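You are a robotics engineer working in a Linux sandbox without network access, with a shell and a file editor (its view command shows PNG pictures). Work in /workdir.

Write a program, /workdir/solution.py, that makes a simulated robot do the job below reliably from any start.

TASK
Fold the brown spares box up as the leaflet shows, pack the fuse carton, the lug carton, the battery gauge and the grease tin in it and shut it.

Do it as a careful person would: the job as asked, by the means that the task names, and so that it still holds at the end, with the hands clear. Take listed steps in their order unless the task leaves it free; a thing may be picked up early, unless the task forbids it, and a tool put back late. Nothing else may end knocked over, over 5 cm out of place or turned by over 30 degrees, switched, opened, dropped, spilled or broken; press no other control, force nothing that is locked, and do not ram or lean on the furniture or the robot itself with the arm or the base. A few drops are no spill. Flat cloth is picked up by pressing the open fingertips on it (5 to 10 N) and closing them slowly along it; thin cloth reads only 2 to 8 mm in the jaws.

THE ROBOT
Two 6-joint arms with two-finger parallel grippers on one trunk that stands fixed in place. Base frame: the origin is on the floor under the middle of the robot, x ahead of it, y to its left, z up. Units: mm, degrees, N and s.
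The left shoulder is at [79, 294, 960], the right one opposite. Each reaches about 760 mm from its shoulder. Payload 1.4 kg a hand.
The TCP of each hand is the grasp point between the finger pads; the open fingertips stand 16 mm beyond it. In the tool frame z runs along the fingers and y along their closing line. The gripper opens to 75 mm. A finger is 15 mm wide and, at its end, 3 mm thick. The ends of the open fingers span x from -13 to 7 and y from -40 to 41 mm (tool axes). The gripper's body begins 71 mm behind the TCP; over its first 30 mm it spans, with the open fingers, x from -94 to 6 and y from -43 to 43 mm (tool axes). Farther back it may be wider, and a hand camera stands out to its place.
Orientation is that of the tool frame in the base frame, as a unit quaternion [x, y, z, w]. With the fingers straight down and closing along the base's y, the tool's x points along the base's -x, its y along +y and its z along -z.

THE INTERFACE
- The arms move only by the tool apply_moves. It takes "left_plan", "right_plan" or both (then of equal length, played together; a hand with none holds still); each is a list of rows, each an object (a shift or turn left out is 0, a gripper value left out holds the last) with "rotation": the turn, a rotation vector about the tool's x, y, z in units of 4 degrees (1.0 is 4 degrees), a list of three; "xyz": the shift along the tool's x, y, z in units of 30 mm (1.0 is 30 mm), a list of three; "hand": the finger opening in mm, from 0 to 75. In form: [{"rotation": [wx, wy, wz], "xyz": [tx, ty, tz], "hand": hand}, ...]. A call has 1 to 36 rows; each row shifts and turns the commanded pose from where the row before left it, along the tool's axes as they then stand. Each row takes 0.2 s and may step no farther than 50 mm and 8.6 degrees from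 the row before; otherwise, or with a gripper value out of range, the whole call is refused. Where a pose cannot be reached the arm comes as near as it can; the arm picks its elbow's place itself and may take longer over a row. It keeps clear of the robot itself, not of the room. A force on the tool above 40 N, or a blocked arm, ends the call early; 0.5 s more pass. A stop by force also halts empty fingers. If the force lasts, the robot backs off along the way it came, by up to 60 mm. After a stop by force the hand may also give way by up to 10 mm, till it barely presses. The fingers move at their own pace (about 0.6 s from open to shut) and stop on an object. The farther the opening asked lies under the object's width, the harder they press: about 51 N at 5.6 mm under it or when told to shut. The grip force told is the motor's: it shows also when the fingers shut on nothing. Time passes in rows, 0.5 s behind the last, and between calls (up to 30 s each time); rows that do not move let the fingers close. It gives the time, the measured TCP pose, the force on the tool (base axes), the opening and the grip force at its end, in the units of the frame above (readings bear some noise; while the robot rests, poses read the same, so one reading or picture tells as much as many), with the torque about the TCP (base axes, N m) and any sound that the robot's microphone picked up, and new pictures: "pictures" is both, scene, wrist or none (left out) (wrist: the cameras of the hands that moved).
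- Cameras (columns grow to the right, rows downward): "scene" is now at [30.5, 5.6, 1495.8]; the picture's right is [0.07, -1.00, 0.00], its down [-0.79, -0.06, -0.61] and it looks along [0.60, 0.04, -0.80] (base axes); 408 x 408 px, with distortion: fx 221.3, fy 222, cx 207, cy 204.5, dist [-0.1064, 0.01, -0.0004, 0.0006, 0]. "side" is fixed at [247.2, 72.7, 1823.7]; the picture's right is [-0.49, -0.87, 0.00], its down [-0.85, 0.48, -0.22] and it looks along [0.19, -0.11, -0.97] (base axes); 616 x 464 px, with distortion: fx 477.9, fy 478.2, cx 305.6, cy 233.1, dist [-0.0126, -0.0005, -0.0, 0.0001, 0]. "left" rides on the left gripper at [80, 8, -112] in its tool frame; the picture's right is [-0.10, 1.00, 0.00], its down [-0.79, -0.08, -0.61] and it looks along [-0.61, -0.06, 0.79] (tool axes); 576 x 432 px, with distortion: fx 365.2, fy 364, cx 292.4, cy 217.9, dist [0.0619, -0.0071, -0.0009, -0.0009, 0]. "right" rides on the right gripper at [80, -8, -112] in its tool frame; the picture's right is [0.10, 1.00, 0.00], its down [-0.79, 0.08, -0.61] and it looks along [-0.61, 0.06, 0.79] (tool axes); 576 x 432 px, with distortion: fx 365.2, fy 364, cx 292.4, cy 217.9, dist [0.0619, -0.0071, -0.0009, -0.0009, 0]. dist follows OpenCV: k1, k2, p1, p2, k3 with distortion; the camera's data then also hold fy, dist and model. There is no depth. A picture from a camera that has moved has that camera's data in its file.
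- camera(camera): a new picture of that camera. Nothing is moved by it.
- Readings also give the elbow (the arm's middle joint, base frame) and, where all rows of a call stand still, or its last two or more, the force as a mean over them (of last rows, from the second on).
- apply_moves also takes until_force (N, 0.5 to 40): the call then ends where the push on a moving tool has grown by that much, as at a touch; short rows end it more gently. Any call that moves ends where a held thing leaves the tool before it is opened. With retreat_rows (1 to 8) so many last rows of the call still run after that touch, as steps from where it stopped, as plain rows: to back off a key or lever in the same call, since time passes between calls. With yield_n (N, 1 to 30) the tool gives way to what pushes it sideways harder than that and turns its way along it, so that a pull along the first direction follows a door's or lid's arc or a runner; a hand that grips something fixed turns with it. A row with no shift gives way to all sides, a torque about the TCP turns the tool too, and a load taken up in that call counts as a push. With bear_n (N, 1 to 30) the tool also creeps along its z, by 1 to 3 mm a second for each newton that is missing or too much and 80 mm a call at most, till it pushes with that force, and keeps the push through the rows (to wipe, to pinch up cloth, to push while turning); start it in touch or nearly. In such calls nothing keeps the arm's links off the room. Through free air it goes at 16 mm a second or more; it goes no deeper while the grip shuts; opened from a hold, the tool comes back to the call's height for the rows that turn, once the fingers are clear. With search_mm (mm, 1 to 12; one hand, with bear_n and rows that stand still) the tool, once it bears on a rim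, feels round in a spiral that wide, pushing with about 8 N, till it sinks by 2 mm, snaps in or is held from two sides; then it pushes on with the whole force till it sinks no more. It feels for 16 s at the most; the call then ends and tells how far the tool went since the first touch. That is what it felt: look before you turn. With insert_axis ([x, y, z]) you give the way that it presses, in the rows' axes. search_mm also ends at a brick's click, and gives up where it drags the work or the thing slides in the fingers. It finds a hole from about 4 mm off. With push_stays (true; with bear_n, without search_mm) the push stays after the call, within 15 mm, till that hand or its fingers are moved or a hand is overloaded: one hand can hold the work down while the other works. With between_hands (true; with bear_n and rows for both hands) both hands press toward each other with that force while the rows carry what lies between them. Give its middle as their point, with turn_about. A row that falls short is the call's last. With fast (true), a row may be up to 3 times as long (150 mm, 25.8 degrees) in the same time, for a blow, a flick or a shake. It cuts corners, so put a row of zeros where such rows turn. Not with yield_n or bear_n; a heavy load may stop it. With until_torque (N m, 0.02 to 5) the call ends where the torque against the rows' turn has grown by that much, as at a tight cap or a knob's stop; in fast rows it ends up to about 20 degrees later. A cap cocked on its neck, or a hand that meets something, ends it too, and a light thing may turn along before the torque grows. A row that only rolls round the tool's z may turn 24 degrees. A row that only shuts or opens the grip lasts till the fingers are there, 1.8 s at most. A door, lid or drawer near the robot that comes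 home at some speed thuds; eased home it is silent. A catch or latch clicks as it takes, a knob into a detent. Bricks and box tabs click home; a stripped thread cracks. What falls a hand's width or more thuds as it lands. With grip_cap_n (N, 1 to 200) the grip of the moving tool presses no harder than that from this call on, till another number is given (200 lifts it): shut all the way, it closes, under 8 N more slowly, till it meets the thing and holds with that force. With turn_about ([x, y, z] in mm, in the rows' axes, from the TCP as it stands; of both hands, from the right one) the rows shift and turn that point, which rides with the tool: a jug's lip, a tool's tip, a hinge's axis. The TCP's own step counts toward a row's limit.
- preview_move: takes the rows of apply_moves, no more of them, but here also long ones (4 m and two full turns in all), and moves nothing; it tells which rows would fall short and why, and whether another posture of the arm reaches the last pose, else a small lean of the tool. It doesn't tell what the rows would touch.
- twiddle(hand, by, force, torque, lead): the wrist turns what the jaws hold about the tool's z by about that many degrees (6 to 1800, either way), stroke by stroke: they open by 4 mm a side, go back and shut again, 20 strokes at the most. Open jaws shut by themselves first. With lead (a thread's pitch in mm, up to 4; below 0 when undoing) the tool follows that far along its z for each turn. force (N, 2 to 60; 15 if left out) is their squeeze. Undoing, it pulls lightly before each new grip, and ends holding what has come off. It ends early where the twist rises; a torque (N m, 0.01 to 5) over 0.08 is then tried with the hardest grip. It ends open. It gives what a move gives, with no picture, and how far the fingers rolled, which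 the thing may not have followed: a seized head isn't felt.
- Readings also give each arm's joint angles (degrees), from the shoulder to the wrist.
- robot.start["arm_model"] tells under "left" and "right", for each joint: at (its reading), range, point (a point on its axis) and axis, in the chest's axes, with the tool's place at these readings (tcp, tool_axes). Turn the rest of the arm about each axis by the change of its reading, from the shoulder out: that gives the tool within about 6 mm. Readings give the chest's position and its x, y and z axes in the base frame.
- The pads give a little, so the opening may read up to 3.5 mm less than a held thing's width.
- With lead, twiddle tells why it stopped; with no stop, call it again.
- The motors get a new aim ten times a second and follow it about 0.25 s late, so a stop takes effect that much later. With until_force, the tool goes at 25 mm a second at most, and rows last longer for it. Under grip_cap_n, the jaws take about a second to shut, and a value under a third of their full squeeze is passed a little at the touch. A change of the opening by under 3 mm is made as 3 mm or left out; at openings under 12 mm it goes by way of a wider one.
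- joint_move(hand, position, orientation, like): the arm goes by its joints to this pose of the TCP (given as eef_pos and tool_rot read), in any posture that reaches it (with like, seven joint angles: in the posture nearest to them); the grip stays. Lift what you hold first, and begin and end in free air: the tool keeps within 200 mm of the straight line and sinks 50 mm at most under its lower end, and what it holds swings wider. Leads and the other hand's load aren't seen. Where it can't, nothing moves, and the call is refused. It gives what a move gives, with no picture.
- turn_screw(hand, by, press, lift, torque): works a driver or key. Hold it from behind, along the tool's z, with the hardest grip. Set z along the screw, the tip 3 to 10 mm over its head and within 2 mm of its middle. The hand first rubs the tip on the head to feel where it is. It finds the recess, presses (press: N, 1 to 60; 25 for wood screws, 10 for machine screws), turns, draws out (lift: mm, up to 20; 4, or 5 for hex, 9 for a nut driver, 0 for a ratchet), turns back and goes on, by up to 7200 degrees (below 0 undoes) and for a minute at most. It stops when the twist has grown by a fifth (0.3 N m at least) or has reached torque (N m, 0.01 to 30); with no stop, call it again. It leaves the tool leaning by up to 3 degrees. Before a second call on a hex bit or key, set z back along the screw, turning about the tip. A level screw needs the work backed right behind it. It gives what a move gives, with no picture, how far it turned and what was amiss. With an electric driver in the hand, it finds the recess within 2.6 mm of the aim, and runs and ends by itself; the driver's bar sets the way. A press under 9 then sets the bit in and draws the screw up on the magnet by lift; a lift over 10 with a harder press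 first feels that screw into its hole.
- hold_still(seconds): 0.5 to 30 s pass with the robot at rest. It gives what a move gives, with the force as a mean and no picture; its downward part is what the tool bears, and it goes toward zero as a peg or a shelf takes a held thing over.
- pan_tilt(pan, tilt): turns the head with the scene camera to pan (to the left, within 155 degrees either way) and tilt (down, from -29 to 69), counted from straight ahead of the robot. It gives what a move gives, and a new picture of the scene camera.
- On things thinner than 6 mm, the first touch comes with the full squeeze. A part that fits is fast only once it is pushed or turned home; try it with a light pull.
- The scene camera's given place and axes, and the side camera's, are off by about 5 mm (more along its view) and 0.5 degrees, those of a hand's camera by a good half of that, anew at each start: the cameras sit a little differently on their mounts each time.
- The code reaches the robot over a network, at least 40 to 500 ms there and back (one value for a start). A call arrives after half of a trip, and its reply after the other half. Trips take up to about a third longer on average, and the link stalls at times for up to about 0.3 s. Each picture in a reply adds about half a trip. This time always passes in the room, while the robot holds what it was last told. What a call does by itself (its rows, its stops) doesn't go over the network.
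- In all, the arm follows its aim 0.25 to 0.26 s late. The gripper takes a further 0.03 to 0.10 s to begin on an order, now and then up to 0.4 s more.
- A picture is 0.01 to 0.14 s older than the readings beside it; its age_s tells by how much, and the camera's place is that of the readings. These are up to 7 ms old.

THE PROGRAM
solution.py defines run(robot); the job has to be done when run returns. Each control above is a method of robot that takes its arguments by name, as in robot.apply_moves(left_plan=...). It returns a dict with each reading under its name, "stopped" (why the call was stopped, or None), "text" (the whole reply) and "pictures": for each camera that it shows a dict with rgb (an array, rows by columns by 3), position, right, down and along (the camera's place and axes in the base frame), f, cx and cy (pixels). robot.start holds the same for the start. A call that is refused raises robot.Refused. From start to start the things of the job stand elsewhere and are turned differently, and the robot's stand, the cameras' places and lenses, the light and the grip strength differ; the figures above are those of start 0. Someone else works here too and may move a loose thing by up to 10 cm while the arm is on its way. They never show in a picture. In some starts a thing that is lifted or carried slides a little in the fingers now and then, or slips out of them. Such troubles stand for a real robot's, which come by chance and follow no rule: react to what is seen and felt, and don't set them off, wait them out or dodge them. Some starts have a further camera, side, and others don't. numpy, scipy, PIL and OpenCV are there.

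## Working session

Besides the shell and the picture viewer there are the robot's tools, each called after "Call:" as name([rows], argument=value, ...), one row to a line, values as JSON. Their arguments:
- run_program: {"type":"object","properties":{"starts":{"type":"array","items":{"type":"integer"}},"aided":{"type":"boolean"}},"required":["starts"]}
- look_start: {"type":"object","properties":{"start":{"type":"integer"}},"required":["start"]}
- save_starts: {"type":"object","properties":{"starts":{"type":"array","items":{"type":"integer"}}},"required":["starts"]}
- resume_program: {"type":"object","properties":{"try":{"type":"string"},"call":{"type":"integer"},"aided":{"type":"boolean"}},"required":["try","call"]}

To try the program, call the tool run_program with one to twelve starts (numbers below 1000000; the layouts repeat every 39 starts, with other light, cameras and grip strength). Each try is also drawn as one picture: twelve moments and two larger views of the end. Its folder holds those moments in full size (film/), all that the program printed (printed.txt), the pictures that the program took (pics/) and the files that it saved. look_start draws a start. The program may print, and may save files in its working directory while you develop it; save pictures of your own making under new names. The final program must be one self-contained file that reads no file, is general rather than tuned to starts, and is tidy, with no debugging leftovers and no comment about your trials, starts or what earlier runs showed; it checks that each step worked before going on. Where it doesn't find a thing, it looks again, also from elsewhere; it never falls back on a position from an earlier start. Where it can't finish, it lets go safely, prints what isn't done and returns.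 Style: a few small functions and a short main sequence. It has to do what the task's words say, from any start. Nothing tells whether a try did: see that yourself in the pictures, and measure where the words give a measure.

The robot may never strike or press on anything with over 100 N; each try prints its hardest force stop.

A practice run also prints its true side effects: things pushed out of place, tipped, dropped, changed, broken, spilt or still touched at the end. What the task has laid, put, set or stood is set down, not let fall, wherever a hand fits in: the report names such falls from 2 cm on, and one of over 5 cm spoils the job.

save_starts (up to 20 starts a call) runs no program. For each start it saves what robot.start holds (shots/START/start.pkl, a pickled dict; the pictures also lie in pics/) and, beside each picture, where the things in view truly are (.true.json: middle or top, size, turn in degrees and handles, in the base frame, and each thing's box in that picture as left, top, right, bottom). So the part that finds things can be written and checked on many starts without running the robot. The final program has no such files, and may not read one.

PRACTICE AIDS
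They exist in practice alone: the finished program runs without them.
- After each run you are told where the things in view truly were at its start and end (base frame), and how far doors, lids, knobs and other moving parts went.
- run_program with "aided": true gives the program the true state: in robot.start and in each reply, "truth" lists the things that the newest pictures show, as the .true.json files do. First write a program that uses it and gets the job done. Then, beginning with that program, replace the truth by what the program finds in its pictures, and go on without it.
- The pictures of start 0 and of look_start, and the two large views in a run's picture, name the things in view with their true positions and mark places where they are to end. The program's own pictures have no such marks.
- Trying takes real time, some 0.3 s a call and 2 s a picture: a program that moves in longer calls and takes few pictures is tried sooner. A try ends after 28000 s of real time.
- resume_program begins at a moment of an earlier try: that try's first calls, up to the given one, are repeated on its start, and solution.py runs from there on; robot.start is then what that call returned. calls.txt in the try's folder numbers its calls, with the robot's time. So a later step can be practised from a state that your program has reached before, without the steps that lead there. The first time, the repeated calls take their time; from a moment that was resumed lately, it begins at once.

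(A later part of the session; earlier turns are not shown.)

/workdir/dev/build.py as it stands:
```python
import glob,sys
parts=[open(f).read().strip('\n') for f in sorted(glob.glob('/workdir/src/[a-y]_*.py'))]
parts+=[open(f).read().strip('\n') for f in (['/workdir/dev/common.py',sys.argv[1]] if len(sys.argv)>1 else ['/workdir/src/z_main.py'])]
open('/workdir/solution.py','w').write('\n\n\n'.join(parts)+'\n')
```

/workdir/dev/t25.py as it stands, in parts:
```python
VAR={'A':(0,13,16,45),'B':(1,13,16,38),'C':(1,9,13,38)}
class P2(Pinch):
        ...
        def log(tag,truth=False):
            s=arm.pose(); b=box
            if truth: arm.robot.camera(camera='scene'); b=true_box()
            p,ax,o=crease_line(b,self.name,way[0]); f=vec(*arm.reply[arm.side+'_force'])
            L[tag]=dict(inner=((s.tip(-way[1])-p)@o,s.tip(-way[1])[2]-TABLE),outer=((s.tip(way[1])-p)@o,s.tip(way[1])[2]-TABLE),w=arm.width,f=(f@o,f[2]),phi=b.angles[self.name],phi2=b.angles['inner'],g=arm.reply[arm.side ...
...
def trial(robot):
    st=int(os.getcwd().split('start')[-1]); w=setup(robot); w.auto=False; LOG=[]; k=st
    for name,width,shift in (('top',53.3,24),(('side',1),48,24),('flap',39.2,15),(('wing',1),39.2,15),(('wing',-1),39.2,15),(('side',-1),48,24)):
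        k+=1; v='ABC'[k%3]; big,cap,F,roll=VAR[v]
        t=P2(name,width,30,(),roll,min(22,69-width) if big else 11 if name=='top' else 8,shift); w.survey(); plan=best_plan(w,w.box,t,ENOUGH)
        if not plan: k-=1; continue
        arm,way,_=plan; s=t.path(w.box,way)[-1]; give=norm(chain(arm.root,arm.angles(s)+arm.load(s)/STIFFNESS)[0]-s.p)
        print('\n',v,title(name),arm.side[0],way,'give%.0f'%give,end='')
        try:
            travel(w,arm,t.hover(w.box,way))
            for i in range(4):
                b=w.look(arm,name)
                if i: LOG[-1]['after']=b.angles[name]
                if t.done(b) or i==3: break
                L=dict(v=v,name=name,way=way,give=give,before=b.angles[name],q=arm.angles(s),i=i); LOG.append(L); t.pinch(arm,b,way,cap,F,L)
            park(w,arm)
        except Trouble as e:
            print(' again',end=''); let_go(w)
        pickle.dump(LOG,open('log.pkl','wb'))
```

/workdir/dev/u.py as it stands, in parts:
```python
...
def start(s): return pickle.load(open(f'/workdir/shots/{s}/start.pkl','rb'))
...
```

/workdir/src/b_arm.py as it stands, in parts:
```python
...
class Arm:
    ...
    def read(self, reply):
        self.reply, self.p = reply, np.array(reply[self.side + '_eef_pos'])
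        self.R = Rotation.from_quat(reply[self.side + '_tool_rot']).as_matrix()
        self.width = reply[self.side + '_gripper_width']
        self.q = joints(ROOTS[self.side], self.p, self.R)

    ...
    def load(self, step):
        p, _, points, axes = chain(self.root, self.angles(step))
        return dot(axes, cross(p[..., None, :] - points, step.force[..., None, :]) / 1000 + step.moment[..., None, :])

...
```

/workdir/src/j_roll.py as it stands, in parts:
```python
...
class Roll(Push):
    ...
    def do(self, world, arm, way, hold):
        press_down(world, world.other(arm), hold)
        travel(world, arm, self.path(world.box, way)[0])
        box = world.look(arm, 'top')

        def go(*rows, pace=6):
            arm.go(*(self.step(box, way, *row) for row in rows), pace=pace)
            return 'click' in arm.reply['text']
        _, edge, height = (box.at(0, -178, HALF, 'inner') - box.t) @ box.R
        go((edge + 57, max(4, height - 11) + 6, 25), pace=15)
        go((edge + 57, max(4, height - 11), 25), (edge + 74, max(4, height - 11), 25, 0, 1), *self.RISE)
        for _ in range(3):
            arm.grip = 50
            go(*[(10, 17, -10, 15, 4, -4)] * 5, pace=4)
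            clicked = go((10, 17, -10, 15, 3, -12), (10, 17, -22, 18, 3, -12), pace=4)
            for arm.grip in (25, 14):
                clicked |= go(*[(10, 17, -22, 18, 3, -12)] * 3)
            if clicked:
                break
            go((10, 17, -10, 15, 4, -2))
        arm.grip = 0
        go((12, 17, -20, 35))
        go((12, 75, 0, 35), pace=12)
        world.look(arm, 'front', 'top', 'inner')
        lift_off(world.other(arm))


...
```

```bash
cd /workdir; cat > dev/pb.py <<'EOF'
import pickle,glob,sys,numpy as np
rows=[]
for f in sorted(glob.glob('/workdir/runs/%s_start*/log.pkl'%sys.argv[1])):
    st=f.split('start')[1].split('/')[0]
    for L in pickle.load(open(f,'rb')):
        n=L['name'] if isinstance(L['name'],str) else L['name'][0]
        s='%s s%-2s %-4s g%3d %2d>%3s'%(L['v'],st,n,L['give'],L['before'],'%d'%L['after'] if 'after' in L else '?')
        if 'touch' in L: t=L['touch']; s+=' |dz%4.1f'%(t['inner'][1]-t['outer'][1])
        for k in ('grip','peak'):
            if k in L: t=L[k]; s+=' |i%3d o%3d dz%3d w%2d f%3d%3d g%2d ph%3d sh%3d'%(t['inner'][0],t['outer'][0],t['inner'][1]-t['outer'][1],t['w'],*t['f'],t['g'],t['phi'],t['shift'])
        rows.append((L['v'],s))
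for v,s in sorted(rows,key=lambda r:r[0]):
    if len(sys.argv)<3 or v in sys.argv[2]: print(s)
EOF
python3 dev/pb.py 065
```

```text
A s1  flap g 59  0>  8 |dz 3.1 |i -8 o 39 dz  2 w44 f  1 18 g 9 ph  0 sh  1 |i -3 o 10 dz-13 w16 f  0 13 g 0 ph  8 sh  1
A s1  flap g 59  8> 25 |dz 3.0 |i -8 o 38 dz  2 w44 f  2 18 g11 ph  8 sh  0 |i -2 o 24 dz-27 w36 f  2 14 g10 ph 56 sh -1
A s1  flap g 59 25> 39 |dz 3.0 |i -6 o 35 dz  2 w38 f  2 18 g 9 ph 26 sh  0 |i -4 o 20 dz-24 w31 f  2 15 g 9 ph 78 sh  0
A s12 flap g 61  0> 12 |dz 2.7 |i -8 o 40 dz  2 w46 f  2 17 g10 ph  0 sh  0 |i -3 o  7 dz-10 w12 f -2 12 g 0 ph 12 sh  0
A s12 flap g 61 12> 29 |dz 2.8 |i -7 o 40 dz  2 w45 f  0 20 g13 ph 12 sh  0 |i -1 o 25 dz-27 w35 f  2 16 g10 ph 62 sh -1
A s12 flap g 61 29> 52 |dz 2.9 |i -7 o 35 dz  2 w39 f  1 19 g 8 ph 30 sh  0 |i -2 o 19 dz-22 w28 f  3 15 g 9 ph 85 sh  0
A s2  top  g 62  0>  8 |dz 2.6 |i-11 o 52 dz  2 w60 f  2 19 g13 ph  0 sh  0 |i -7 o 14 dz-21 w28 f  0 14 g 0 ph  8 sh  0
A s2  top  g 62  8> 15 |dz 2.5 |i-11 o 52 dz  2 w60 f  1 20 g13 ph  8 sh  0 |i -1 o 33 dz-35 w47 f  1 16 g14 ph 40 sh -5
A s2  top  g 62 15> 24 |dz 2.7 |i-12 o 50 dz  2 w59 f  2 19 g10 ph 15 sh  0 |i -3 o 31 dz-35 w46 f  0 16 g13 ph 52 sh -3
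A s3  flap g 47  0> 13 |dz 3.0 |i -7 o 40 dz  2 w44 f  1 19 g13 ph  0 sh  1 |i -3 o 12 dz-15 w18 f  0 13 g 0 ph 13 sh  0
A s3  flap g 47 13> 29 |dz 2.8 |i -6 o 39 dz  2 w43 f  1 20 g13 ph 13 sh  0 |i -3 o 24 dz-27 w35 f  1 15 g14 ph 61 sh  0
A s3  flap g 47 29> 41 |dz 2.9 |i -7 o 33 dz  2 w38 f  2 19 g11 ph 30 sh  1 |i -4 o 18 dz-22 w29 f  0 15 g10 ph 83 sh  0
A s5  top  g 62  0>  6 |dz 2.8 |i-11 o 52 dz  2 w61 f  0 18 g13 ph  0 sh  1 |i -8 o 18 dz-26 w34 f -2 12 g 0 ph  6 sh  1
A s5  top  g 62  6> 11 |dz 2.9 |i-11 o 52 dz  2 w61 f  1 18 g12 ph  6 sh  0 |i -2 o 33 dz-36 w48 f  2 16 g10 ph 37 sh -2
A s5  top  g 62 11> 21 |dz 3.0 |i-12 o 51 dz  2 w60 f  2 19 g 9 ph 11 sh  0 |i -2 o 31 dz-35 w46 f  2 15 g11 ph 48 sh -1
A s5  side g 84  0>  8 |dz 3.4 |i -9 o 49 dz  3 w55 f  2 16 g12 ph  0 sh  0 |i -6 o  9 dz-14 w18 f  0  8 g 0 ph  8 sh  0
A s5  side g 84  8> 25 |dz 3.4 |i -9 o 47 dz  2 w54 f  3 17 g13 ph  8 sh  1 |i  0 o 32 dz-32 w43 f  3 11 g 9 ph 55 sh -2
A s5  side g 84 25> 38 |dz 3.2 |i -8 o 43 dz  2 w49 f  0 16 g 9 ph 26 sh  0 |i -1 o 26 dz-28 w37 f  1 12 g 8 ph 77 sh -1
A s6  flap g 57  0>  6 |dz 3.1 |i -7 o 42 dz  2 w47 f  1 19 g12 ph  0 sh  0 |i -6 o  4 dz-11 w13 f -1 13 g 0 ph  6 sh  3
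A s6  flap g 57  6> 23 |dz 2.7 |i -6 o 42 dz  2 w46 f  2 19 g 8 ph  6 sh  0 |i -1 o 26 dz-27 w36 f  0 15 g15 ph 52 sh  0
A s6  flap g 57 23> 36 |dz 2.8 |i -5 o 38 dz  2 w41 f  0 19 g 9 ph 24 sh  1 |i -2 o 22 dz-25 w32 f  0 16 g 9 ph 75 sh  0
A s8  top  g 61  0>  4 |dz 2.0 |i-10 o 57 dz  1 w65 f  1 17 g12 ph  0 sh  1 |i -6 o 21 dz-26 w35 f  1 12 g 0 ph  4 sh  0
A s8  top  g 61  4>  5 |dz 2.0 |i -8 o 58 dz  1 w64 f  3 17 g10 ph  4 sh  0 |i -2 o 24 dz-26 w35 f -2 12 g 0 ph  5 sh  0
A s8  top  g 61  5>  5 |dz 2.1 |i -8 o 58 dz  1 w64 f  3 17 g12 ph  5 sh  0 |i -4 o 22 dz-26 w34 f -1 13 g 0 ph  5 sh  0
A s9  wing g 65  0>  4 |dz 2.8 |i -9 o 37 dz  2 w43 f  2 19 g11 ph  0 sh  1 |i -7 o  4 dz-11 w13 f  1 13 g 0 ph  4 sh  2
A s9  wing g 65  4>  6 |dz 3.2 |i-10 o 36 dz  2 w44 f  0 18 g10 ph  4 sh  0 |i -6 o  6 dz-12 w15 f  0 11 g 0 ph  6 sh  0
A s9  wing g 65  6> 24 |dz 2.7 |i -9 o 37 dz  1 w44 f  1 19 g14 ph  9 sh  0 |i -3 o 23 dz-27 w35 f  2 15 g15 ph 53 sh  0
B s0  top  g 53  0>  5 |dz 2.8 |i-17 o 52 dz  2 w67 f  0 19 g11 ph  0 sh  2 |i-15 o 21 dz-27 w42 f -1 14 g 0 ph  5 sh  1
B s0  top  g 53  5> 11 |dz 2.9 |i-16 o 53 dz  2 w66 f  1 20 g11 ph  6 sh  0 |i -2 o 37 dz-32 w48 f  0 14 g10 ph 33 sh -5
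B s0  top  g 53 11> 20 |dz 2.9 |i-15 o 51 dz  2 w64 f  0 20 g12 ph 12 sh  0 |i -2 o 36 dz-31 w47 f -2 15 g13 ph 44 sh -3
B s1  wing g 66  0>  4 |dz 2.9 |i-20 o 43 dz  1 w61 f  2 16 g12 ph  1 sh  0 |i-22 o  6 dz-22 w34 f -1  8 g 0 ph  4 sh  0
B s1  wing g 66  4>  9 |dz 3.2 |i-21 o 42 dz  2 w61 f  2 15 g10 ph  4 sh  1 |i-18 o -8 dz -7 w10 f  0 10 g 0 ph  9 sh  2
B s1  wing g 66  9> 22 |dz 3.1 |i-19 o 44 dz  2 w61 f  0 16 g12 ph 10 sh  0 |i -7 o 20 dz-21 w32 f  2  9 g 0 ph 26 sh -3
B s12 top  g 61  0>  8 |dz 3.0 |i-15 o 55 dz  2 w67 f  1 19 g13 ph  0 sh  0 |i-10 o 20 dz-24 w36 f -4 12 g 0 ph  8 sh  1
B s12 top  g 61  8> 18 |dz 2.8 |i-15 o 54 dz  2 w66 f  1 19 g12 ph  8 sh  1 |i -1 o 39 dz-33 w49 f  1 11 g 2 ph 39 sh -5
B s12 top  g 61 18> 26 |dz 2.8 |i-15 o 51 dz  2 w64 f  1 18 g 9 ph 18 sh  0 |i  0 o 37 dz-30 w45 f  0 16 g12 ph 53 sh -7
B s12 wing g 52  0>  5 |dz 2.5 |i-21 o 40 dz  1 w59 f  3 18 g12 ph  0 sh  0 |i-20 o  8 dz-21 w32 f  2 15 g 0 ph  5 sh  1
B s12 wing g 52  5> 21 |dz 2.6 |i-22 o 41 dz  2 w60 f  2 18 g13 ph  5 sh  0 |i -8 o 25 dz-27 w40 f  2 15 g 0 ph 27 sh -2
B s12 wing g 52 21> 37 |dz 2.5 |i-23 o 39 dz  1 w59 f  2 19 g11 ph 22 sh  0 |i -3 o 28 dz-25 w37 f  1 14 g 3 ph 63 sh -3
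B s2  side g 54  0> 13 |dz 2.3 |i-18 o 49 dz  2 w65 f  0 19 g13 ph  0 sh  2 |i-18 o 18 dz-27 w42 f -2 13 g 0 ph 13 sh  4
B s2  side g 54 13> 29 |dz 2.2 |i-16 o 48 dz  1 w61 f  1 21 g10 ph 13 sh  2 |i -1 o 35 dz-28 w43 f  1 15 g12 ph 53 sh -7
B s2  side g 54 29>  ? |dz 2.2 |i-18 o 42 dz  1 w58 f  1 19 g11 ph 28 sh  3
B s3  top  g 59  0> 10 |dz 2.9 |i-16 o 53 dz  2 w66 f  0 19 g11 ph  0 sh  0 |i-12 o 19 dz-24 w37 f -4 14 g 0 ph 10 sh  1
B s3  top  g 59 10> 16 |dz 2.8 |i-14 o 52 dz  2 w64 f  1 19 g 9 ph 10 sh  1 |i -2 o 36 dz-32 w48 f -3 17 g10 ph 39 sh -3
B s3  top  g 59 16> 24 |dz 2.8 |i-15 o 50 dz  2 w63 f  1 19 g10 ph 17 sh  1 |i -2 o 35 dz-31 w46 f  1 13 g11 ph 48 sh -5
B s3  wing g 84  0>  6 |dz 3.0 |i-20 o 43 dz  2 w61 f  4 16 g 8 ph  0 sh  0 |i-19 o 10 dz-21 w33 f  1  9 g 0 ph  6 sh  0
B s3  wing g 84  6> 22 |dz 3.2 |i-20 o 42 dz  2 w59 f  2 16 g14 ph  7 sh  0 |i -1 o 23 dz-19 w29 f  3 10 g 0 ph 28 sh -5
B s3  wing g 84 22> 37 |dz 2.9 |i-21 o 40 dz  2 w59 f  2 16 g 9 ph 23 sh  0 |i -2 o 27 dz-24 w36 f  3  8 g 2 ph 63 sh -6
B s5  flap g 40  0>  6 |dz 2.7 |i-21 o 41 dz  2 w60 f  1 21 g13 ph  0 sh  0 |i-20 o  8 dz-21 w33 f  0 12 g 0 ph  6 sh  1
B s5  flap g 40  6> 24 |dz 2.7 |i-20 o 41 dz  2 w58 f  1 21 g 8 ph  7 sh  1 |i  0 o 30 dz-24 w35 f  1 14 g 3 ph 48 sh-11
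B s5  flap g 40 24> 38 |dz 2.6 |i-22 o 38 dz  2 w57 f  1 23 g11 ph 25 sh  0 |i -2 o 26 dz-22 w33 f  0 13 g 3 ph 65 sh-12
B s6  top  g 54  0>  1 |dz 3.2 |i-16 o 51 dz  2 w65 f  1 18 g 9 ph  0 sh  0 |i-11 o 18 dz-22 w34 f  0 12 g 0 ph  1 sh  1
B s6  top  g 54  1>  3 |dz 3.2 |i-16 o 52 dz  2 w65 f  2 18 g13 ph  1 sh  1 |i-11 o 19 dz-24 w36 f  1 14 g 0 ph  3 sh  1
B s6  top  g 54  3>  3 |dz 3.3 |i-15 o 52 dz  2 w64 f  2 18 g11 ph  3 sh  0 |i-11 o 20 dz-24 w37 f  3 14 g 0 ph  3 sh  0
B s6  wing g 54  0>  0 |dz 3.2 |i-21 o 35 dz  2 w54 f  1 20 g10 ph  0 sh  0 |i-18 o  4 dz-17 w25 f  0 11 g 0 ph  0 sh  1
B s6  wing g 54  0>  8 |dz 3.3 |i-22 o 34 dz  2 w53 f  0 20 g16 ph  0 sh  0 |i-18 o  4 dz-17 w26 f  2 14 g 0 ph  8 sh  1
B s6  wing g 54  8> 22 |dz 3.1 |i-24 o 35 dz  2 w57 f  1 21 g10 ph  8 sh  1 |i -3 o 25 dz-25 w35 f -1 13 g 8 ph 44 sh -3
B s8  side g 54  0>  6 |dz 3.2 |i-23 o 44 dz  2 w65 f  1 19 g15 ph  0 sh  1 |i-22 o 10 dz-24 w38 f  0 15 g 0 ph  6 sh  2
B s8  side g 54  6> 22 |dz 3.6 |i-25 o 45 dz  3 w67 f  2 19 g10 ph  6 sh  1 |i-12 o  0 dz -9 w13 f  2 12 g 0 ph 22 sh  0
B s8  side g 54 22> 32 |dz 3.1 |i-22 o 41 dz  2 w60 f  1 20 g 8 ph 22 sh  1 |i -3 o 30 dz-27 w41 f  3 14 g10 ph 64 sh -6
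B s9  top  g 59  0>  2 |dz 3.1 |i-17 o 51 dz  2 w65 f  1 16 g13 ph  0 sh  0 |i-12 o 11 dz-18 w27 f -1 12 g 0 ph  2 sh  2
B s9  top  g 59  2>  8 |dz 3.1 |i-17 o 51 dz  2 w65 f  0 17 g13 ph  2 sh  0 |i-14 o 20 dz-26 w40 f  3 14 g 0 ph  8 sh  1
B s9  top  g 59  8> 10 |dz 3.1 |i-17 o 51 dz  2 w65 f  3 18 g 8 ph  8 sh  0 |i  0 o 37 dz-31 w46 f  2 15 g 9 ph 33 sh -4
C s0  flap g 56  0>  0 |dz 2.9 |i-21 o 40 dz  2 w58 f  1 17 g 6 ph  0 sh  1 |i-19 o  3 dz-17 w26 f  0 10 g 0 ph  0 sh  3
C s0  flap g 56  0>  0 |dz 3.0 |i-21 o 40 dz  2 w58 f  1 16 g 9 ph  0 sh  0 |i-14 o-11 dz -1 w 0 f -1  6 g39 ph  0 sh  4
C s0  flap g 56  0>  0 |dz 2.9 |i-22 o 39 dz  2 w59 f  0 16 g 7 ph  0 sh  1 |i-18 o  5 dz-18 w27 f  0  9 g 0 ph  0 sh  3
C s1  top  g 42  0>  0 |dz 3.0 |i-14 o 54 dz  2 w66 f  2 17 g 6 ph  0 sh  1 |i -9 o 14 dz-18 w27 f -1  8 g 0 ph  0 sh  4
C s1  top  g 42  0>  0 |dz 2.6 |i-15 o 54 dz  2 w66 f  1 18 g12 ph  0 sh  1 |i-10 o 22 dz-25 w39 f  0  7 g 0 ph  0 sh  3
C s1  top  g 42  0>  1 |dz 2.9 |i-16 o 54 dz  2 w67 f  0 18 g11 ph  0 sh  1 |i-12 o 21 dz-26 w40 f  0  8 g 0 ph  0 sh  3
C s1  side g 80  0>  0 |dz 3.5 |i-22 o 49 dz  2 w69 f  3 14 g 7 ph  0 sh  0 |i-17 o  2 dz-13 w21 f  0  6 g 0 ph  0 sh  0
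C s1  side g 80  0>  0 |dz 2.9 |i-21 o 49 dz  2 w67 f  3 13 g 9 ph  0 sh  0 |i-17 o 12 dz-22 w34 f  1  7 g 0 ph  0 sh  0
C s1  side g 80  0>  1 |dz 3.1 |i-20 o 49 dz  2 w67 f  0 12 g 8 ph  1 sh  0 |i-18 o 16 dz-26 w41 f  3  4 g 0 ph  1 sh  1
C s12 side g 60  0>  0 |dz 2.4 |i-21 o 49 dz  2 w67 f  1 15 g12 ph  0 sh  2 |i-17 o -3 dz -9 w14 f -4 10 g 0 ph  0 sh  0
C s12 side g 60  0>  ? |dz 2.4 |i-20 o 49 dz  1 w67 f  1 15 g11 ph  0 sh  1
C s12 wing g 86  0>  0 |dz 3.2 |i-26 o 38 dz  2 w61 f  3 14 g 9 ph  0 sh  0 |i-25 o  5 dz-22 w35 f  2  8 g 0 ph  0 sh  0
C s12 wing g 86  0>  0 |dz 3.1 |i-21 o 40 dz  2 w59 f  3 13 g13 ph  1 sh  1 |i-16 o -2 dz-10 w14 f -1  8 g 0 ph  0 sh  2
C s12 wing g 86  0>  5 |dz 3.1 |i-22 o 38 dz  2 w58 f -1 14 g10 ph  2 sh  0 |i-19 o -2 dz-12 w18 f  0  8 g 0 ph  5 sh  0
C s16 flap g 62  0>  3 |dz 2.7 |i-20 o 40 dz  2 w57 f  1 14 g 8 ph  0 sh  1 |i-21 o  9 dz-23 w35 f -1 10 g 0 ph  3 sh  3
C s16 flap g 62  3> 13 |dz 2.7 |i-20 o 39 dz  2 w57 f  1 14 g12 ph  4 sh  1 |i-18 o 11 dz-22 w34 f -2 13 g 0 ph 13 sh  2
C s16 flap g 62 13> 30 |dz 2.7 |i-20 o 38 dz  2 w56 f  0 14 g10 ph 14 sh  1 |i -3 o 26 dz-24 w35 f  2 12 g10 ph 54 sh -8
C s3  side g 81  0>  4 |dz 3.3 |i-24 o 50 dz  2 w71 f  3 13 g12 ph  0 sh  0 |i-17 o -5 dz -8 w11 f  1  7 g 0 ph  4 sh  2
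C s3  side g 81  4>  6 |dz 3.3 |i-22 o 49 dz  2 w68 f  1 12 g10 ph  4 sh  0 |i-19 o  8 dz-21 w32 f  0  8 g 0 ph  6 sh  1
C s3  side g 81  6>  6 |dz 3.2 |i-21 o 49 dz  2 w68 f  3 13 g 7 ph  6 sh  0 |i-16 o 17 dz-25 w39 f  3  6 g 0 ph  6 sh  0
C s3  side g 51  0>  0 |dz 3.1 |i-20 o 48 dz  2 w66 f  2 15 g11 ph  0 sh  2 |i-13 o  9 dz-17 w26 f  0  8 g 0 ph  0 sh  3
C s3  side g 51  0>  0 |dz 2.4 |i-21 o 48 dz  2 w66 f  2 15 g 6 ph  0 sh  2 |i-18 o  9 dz-21 w32 f  0  7 g 0 ph  0 sh  4
C s3  side g 51  0>  0 |dz 2.6 |i-20 o 49 dz  2 w67 f  2 13 g 7 ph  0 sh  0 |i-19 o  6 dz-19 w28 f -2  8 g 0 ph  0 sh  4
C s4  top  g 58  0>  0 |dz 2.8 |i-15 o 53 dz  2 w66 f  0 16 g11 ph  0 sh  1 |i-11 o  6 dz-13 w19 f -5 11 g 0 ph  0 sh  6
C s4  top  g 58  0>  0 |dz 2.8 |i-14 o 54 dz  2 w66 f  0 15 g 6 ph  0 sh  1 |i-11 o 20 dz-24 w37 f -5 11 g 0 ph  0 sh  4
C s4  top  g 58  0>  0 |dz 2.6 |i-14 o 53 dz  2 w65 f  2 16 g12 ph  0 sh  2 |i -7 o  6 dz-10 w14 f  1  9 g 0 ph  0 sh  7
C s5  wing g 73  0>  1 |dz 3.1 |i-20 o 41 dz  2 w59 f  3 14 g10 ph  1 sh  0 |i-17 o 10 dz-21 w32 f  1  9 g 0 ph  1 sh  1
C s5  wing g 73  1>  3 |dz 3.0 |i-18 o 40 dz  2 w56 f  3 14 g 7 ph  2 sh  0 |i-16 o-11 dz -3 w 2 f -6 16 g 0 ph  3 sh  3
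C s5  wing g 73  3>  7 |dz 3.2 |i-21 o 40 dz  2 w59 f  2 14 g12 ph  4 sh  0 |i-19 o  8 dz-21 w32 f  2  8 g 0 ph  7 sh  1
C s6  side g 74  0>  0 |dz 3.3 |i-21 o 48 dz  2 w67 f  2 13 g 9 ph  0 sh  2 |i-18 o 14 dz-24 w38 f  1  8 g 0 ph  0 sh  3
C s6  side g 74  0>  0 |dz 3.2 |i-18 o 49 dz  2 w65 f  2 14 g10 ph  0 sh  0 |i-14 o 10 dz-19 w29 f -2  5 g 0 ph  0 sh  3
C s6  side g 74  0>  0 |dz 3.4 |i-18 o 49 dz  2 w65 f  1 14 g10 ph  0 sh  1 |i-16 o 15 dz-23 w36 f  0  8 g 0 ph  0 sh  3
C s6  side g 55  0>  0 |dz 2.4 |i-20 o 49 dz  1 w67 f  1 15 g 8 ph  0 sh  1 |i-15 o  7 dz-17 w25 f  0  8 g 0 ph  0 sh  3
C s6  side g 55  0>  0 |dz 2.3 |i-18 o 50 dz  1 w65 f  2 16 g12 ph  0 sh  0 |i-16 o 16 dz-25 w39 f  0  8 g 0 ph  0 sh  3
C s6  side g 55  0>  0 |dz 2.3 |i-19 o 50 dz  1 w67 f  3 15 g10 ph  0 sh  0 |i-18 o 16 dz-26 w40 f  2 12 g 0 ph  0 sh  3
C s9  flap g 51  0>  0 |dz 2.8 |i-19 o 41 dz  2 w58 f  1 14 g 8 ph  0 sh  0 |i-17 o 10 dz-21 w32 f  0 11 g 0 ph  0 sh  3
C s9  flap g 51  0>  0 |dz 2.6 |i-22 o 41 dz  2 w60 f  1 15 g 6 ph  0 sh  2 |i-18 o  4 dz-17 w26 f  0  9 g 0 ph  0 sh  4
C s9  flap g 51  0>  0 |dz 2.7 |i-21 o 42 dz  2 w60 f  1 14 g 8 ph  0 sh  0 |i-16 o  0 dz-12 w18 f  0  7 g 0 ph  0 sh  4
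```

```bash
cd /workdir; python3 - <<'EOF'
import pickle,numpy as np
np.set_printoptions(suppress=True,precision=1)
for s in (12,2):
    for L in pickle.load(open('runs/065_start%d/log.pkl'%s,'rb')):
        if 'peak' not in L: print(s,L['name'],L['way'],L['q'],[k[0] for k in pickle.load(open('dev/cal/%d.pkl'%s,'rb'))])
EOF
dev/p 300 065_start12 | tail -4; dev/p 300 065_start2 | tail -4; python3 -c "
import pickle
s=pickle.load(open('/workdir/shots/0/start.pkl','rb'))
print([j['range'] for j in s['arm_model']['left']['joints']] if 'joints' in s['arm_model']['left'] else s['arm_model']['left'])"
```

```text
12 ('side', 1) (-24, 1) [ 37.2  75.2  41.2  86.5  31.2 -39.2] [array([-0.4, -1.1, -0.2,  1.7, -0.1, -3.2]), array([-0.3, -0.7, -0.7,  0.7, -1.4, -0.2])]
2 ('side', 1) (0, -1) [-32.6  63.3  64.7  75.2 -30.9  39.9] [array([-0.4, -1.1, -0.7,  3.7,  2.1,  1.7]), array([-0.1, -0.4, -0.7, -1.9,  0.7, -1.3])]
 C right side r (-24, 1) give60 [] [454,-12,160] !!64 stopped in row 9 (right hand): 53 N again S[483,6,159]
 A flap r (0, -1) give62 [rs=4] [flap=12] [flap=30] [482,2,160 flap=53] S[]
 B right wing r (0, 1) give53 [] [rw=6] [rw=21] [487,6,162 rw=37] S[]
 C left wing r (0, -1) give86 [] [] [] [487,5,164 lw=6] S[]
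right 12 0.66 off [-0.1 -0.4 -0.7 -1.9 0.7 -1.3] mount [ 0.9 1.8 -2.9 0.1 -0.1 0.1] [-4.8 -0.4 1.8] res [1.5 0.7 1.2 0.5 0.5 0.1]
 S[]
 A top l (-24, 1) give62 [] [wt=9] [442,97,-156 wt=15] [444,94,-156 wt=25] S[]
 B right side l (0, -1) give55 [] [431,91,-155 rs=14] [438,92,-156 rs=29] !!127 stopped in row 9 (left hand): 40 N again S[444,95,-155] S[] S[] S[]
{'at': [17.03, 14.84, 0.0, 94.24, 71.07, 89.69, 16.9], 'range': [[-148.0, 173.0], [-88.0, 118.0], [0.0, 0.0], [2.0, 175.0], [-88.0, 88.0], [2.0, 178.0], [-118.0, 118.0]], 'point': [[60.0, 300.0, -40.9], [79.1, 294.1, 0.0], [79.1, 294.1, 0.0], [143.8, 274.3, 255.2], [383.9, 200.8, 231.8], [421.5, 189.3, 157.8], [383.6, 200.7, 122.5]], 'axis': [[0.0, 0.0, -1.0], [0.2929, 0.9562, 0.0], [0.0, 0.0, 0.0], [0.2929, 0.9562, 0.0], [0.2929, 0.9562, 0.0], [0.9562, -0.2929, -0.0025], [0.004, 0.0044, 1.0]], 'slides': [False, False, False, False, False, False, False], 'tcp': [339.1, 200.2, -8.3], 'tool_axes': [[-1.0, 0.0023, 0.0039], [0.0023, 1.0, -0.0044], [-0.004, -0.0044, -1.0]]}
```

```bash
cd /workdir; python3 - <<'EOF'
s=open('dev/t25.py').read()
s=s.replace("VAR={'A':(0,13,16,45),'B':(1,13,16,38),'C':(1,9,13,38)}","VAR={'D':(8,17,16,45),'E':(8,23,16,45),'F':(5,18,13,45)}")
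s=s.replace("'ABC'","'DEF'").replace("min(22,69-width) if big else 11 if name=='top' else 8","big+3*(name=='top')")
s=s.replace("range(4)","range(3)").replace("i==3","i==2")
open('dev/t25.py','w').write(s)
EOF
python3 dev/build.py dev/t25.py
```

```text
(no output)
```

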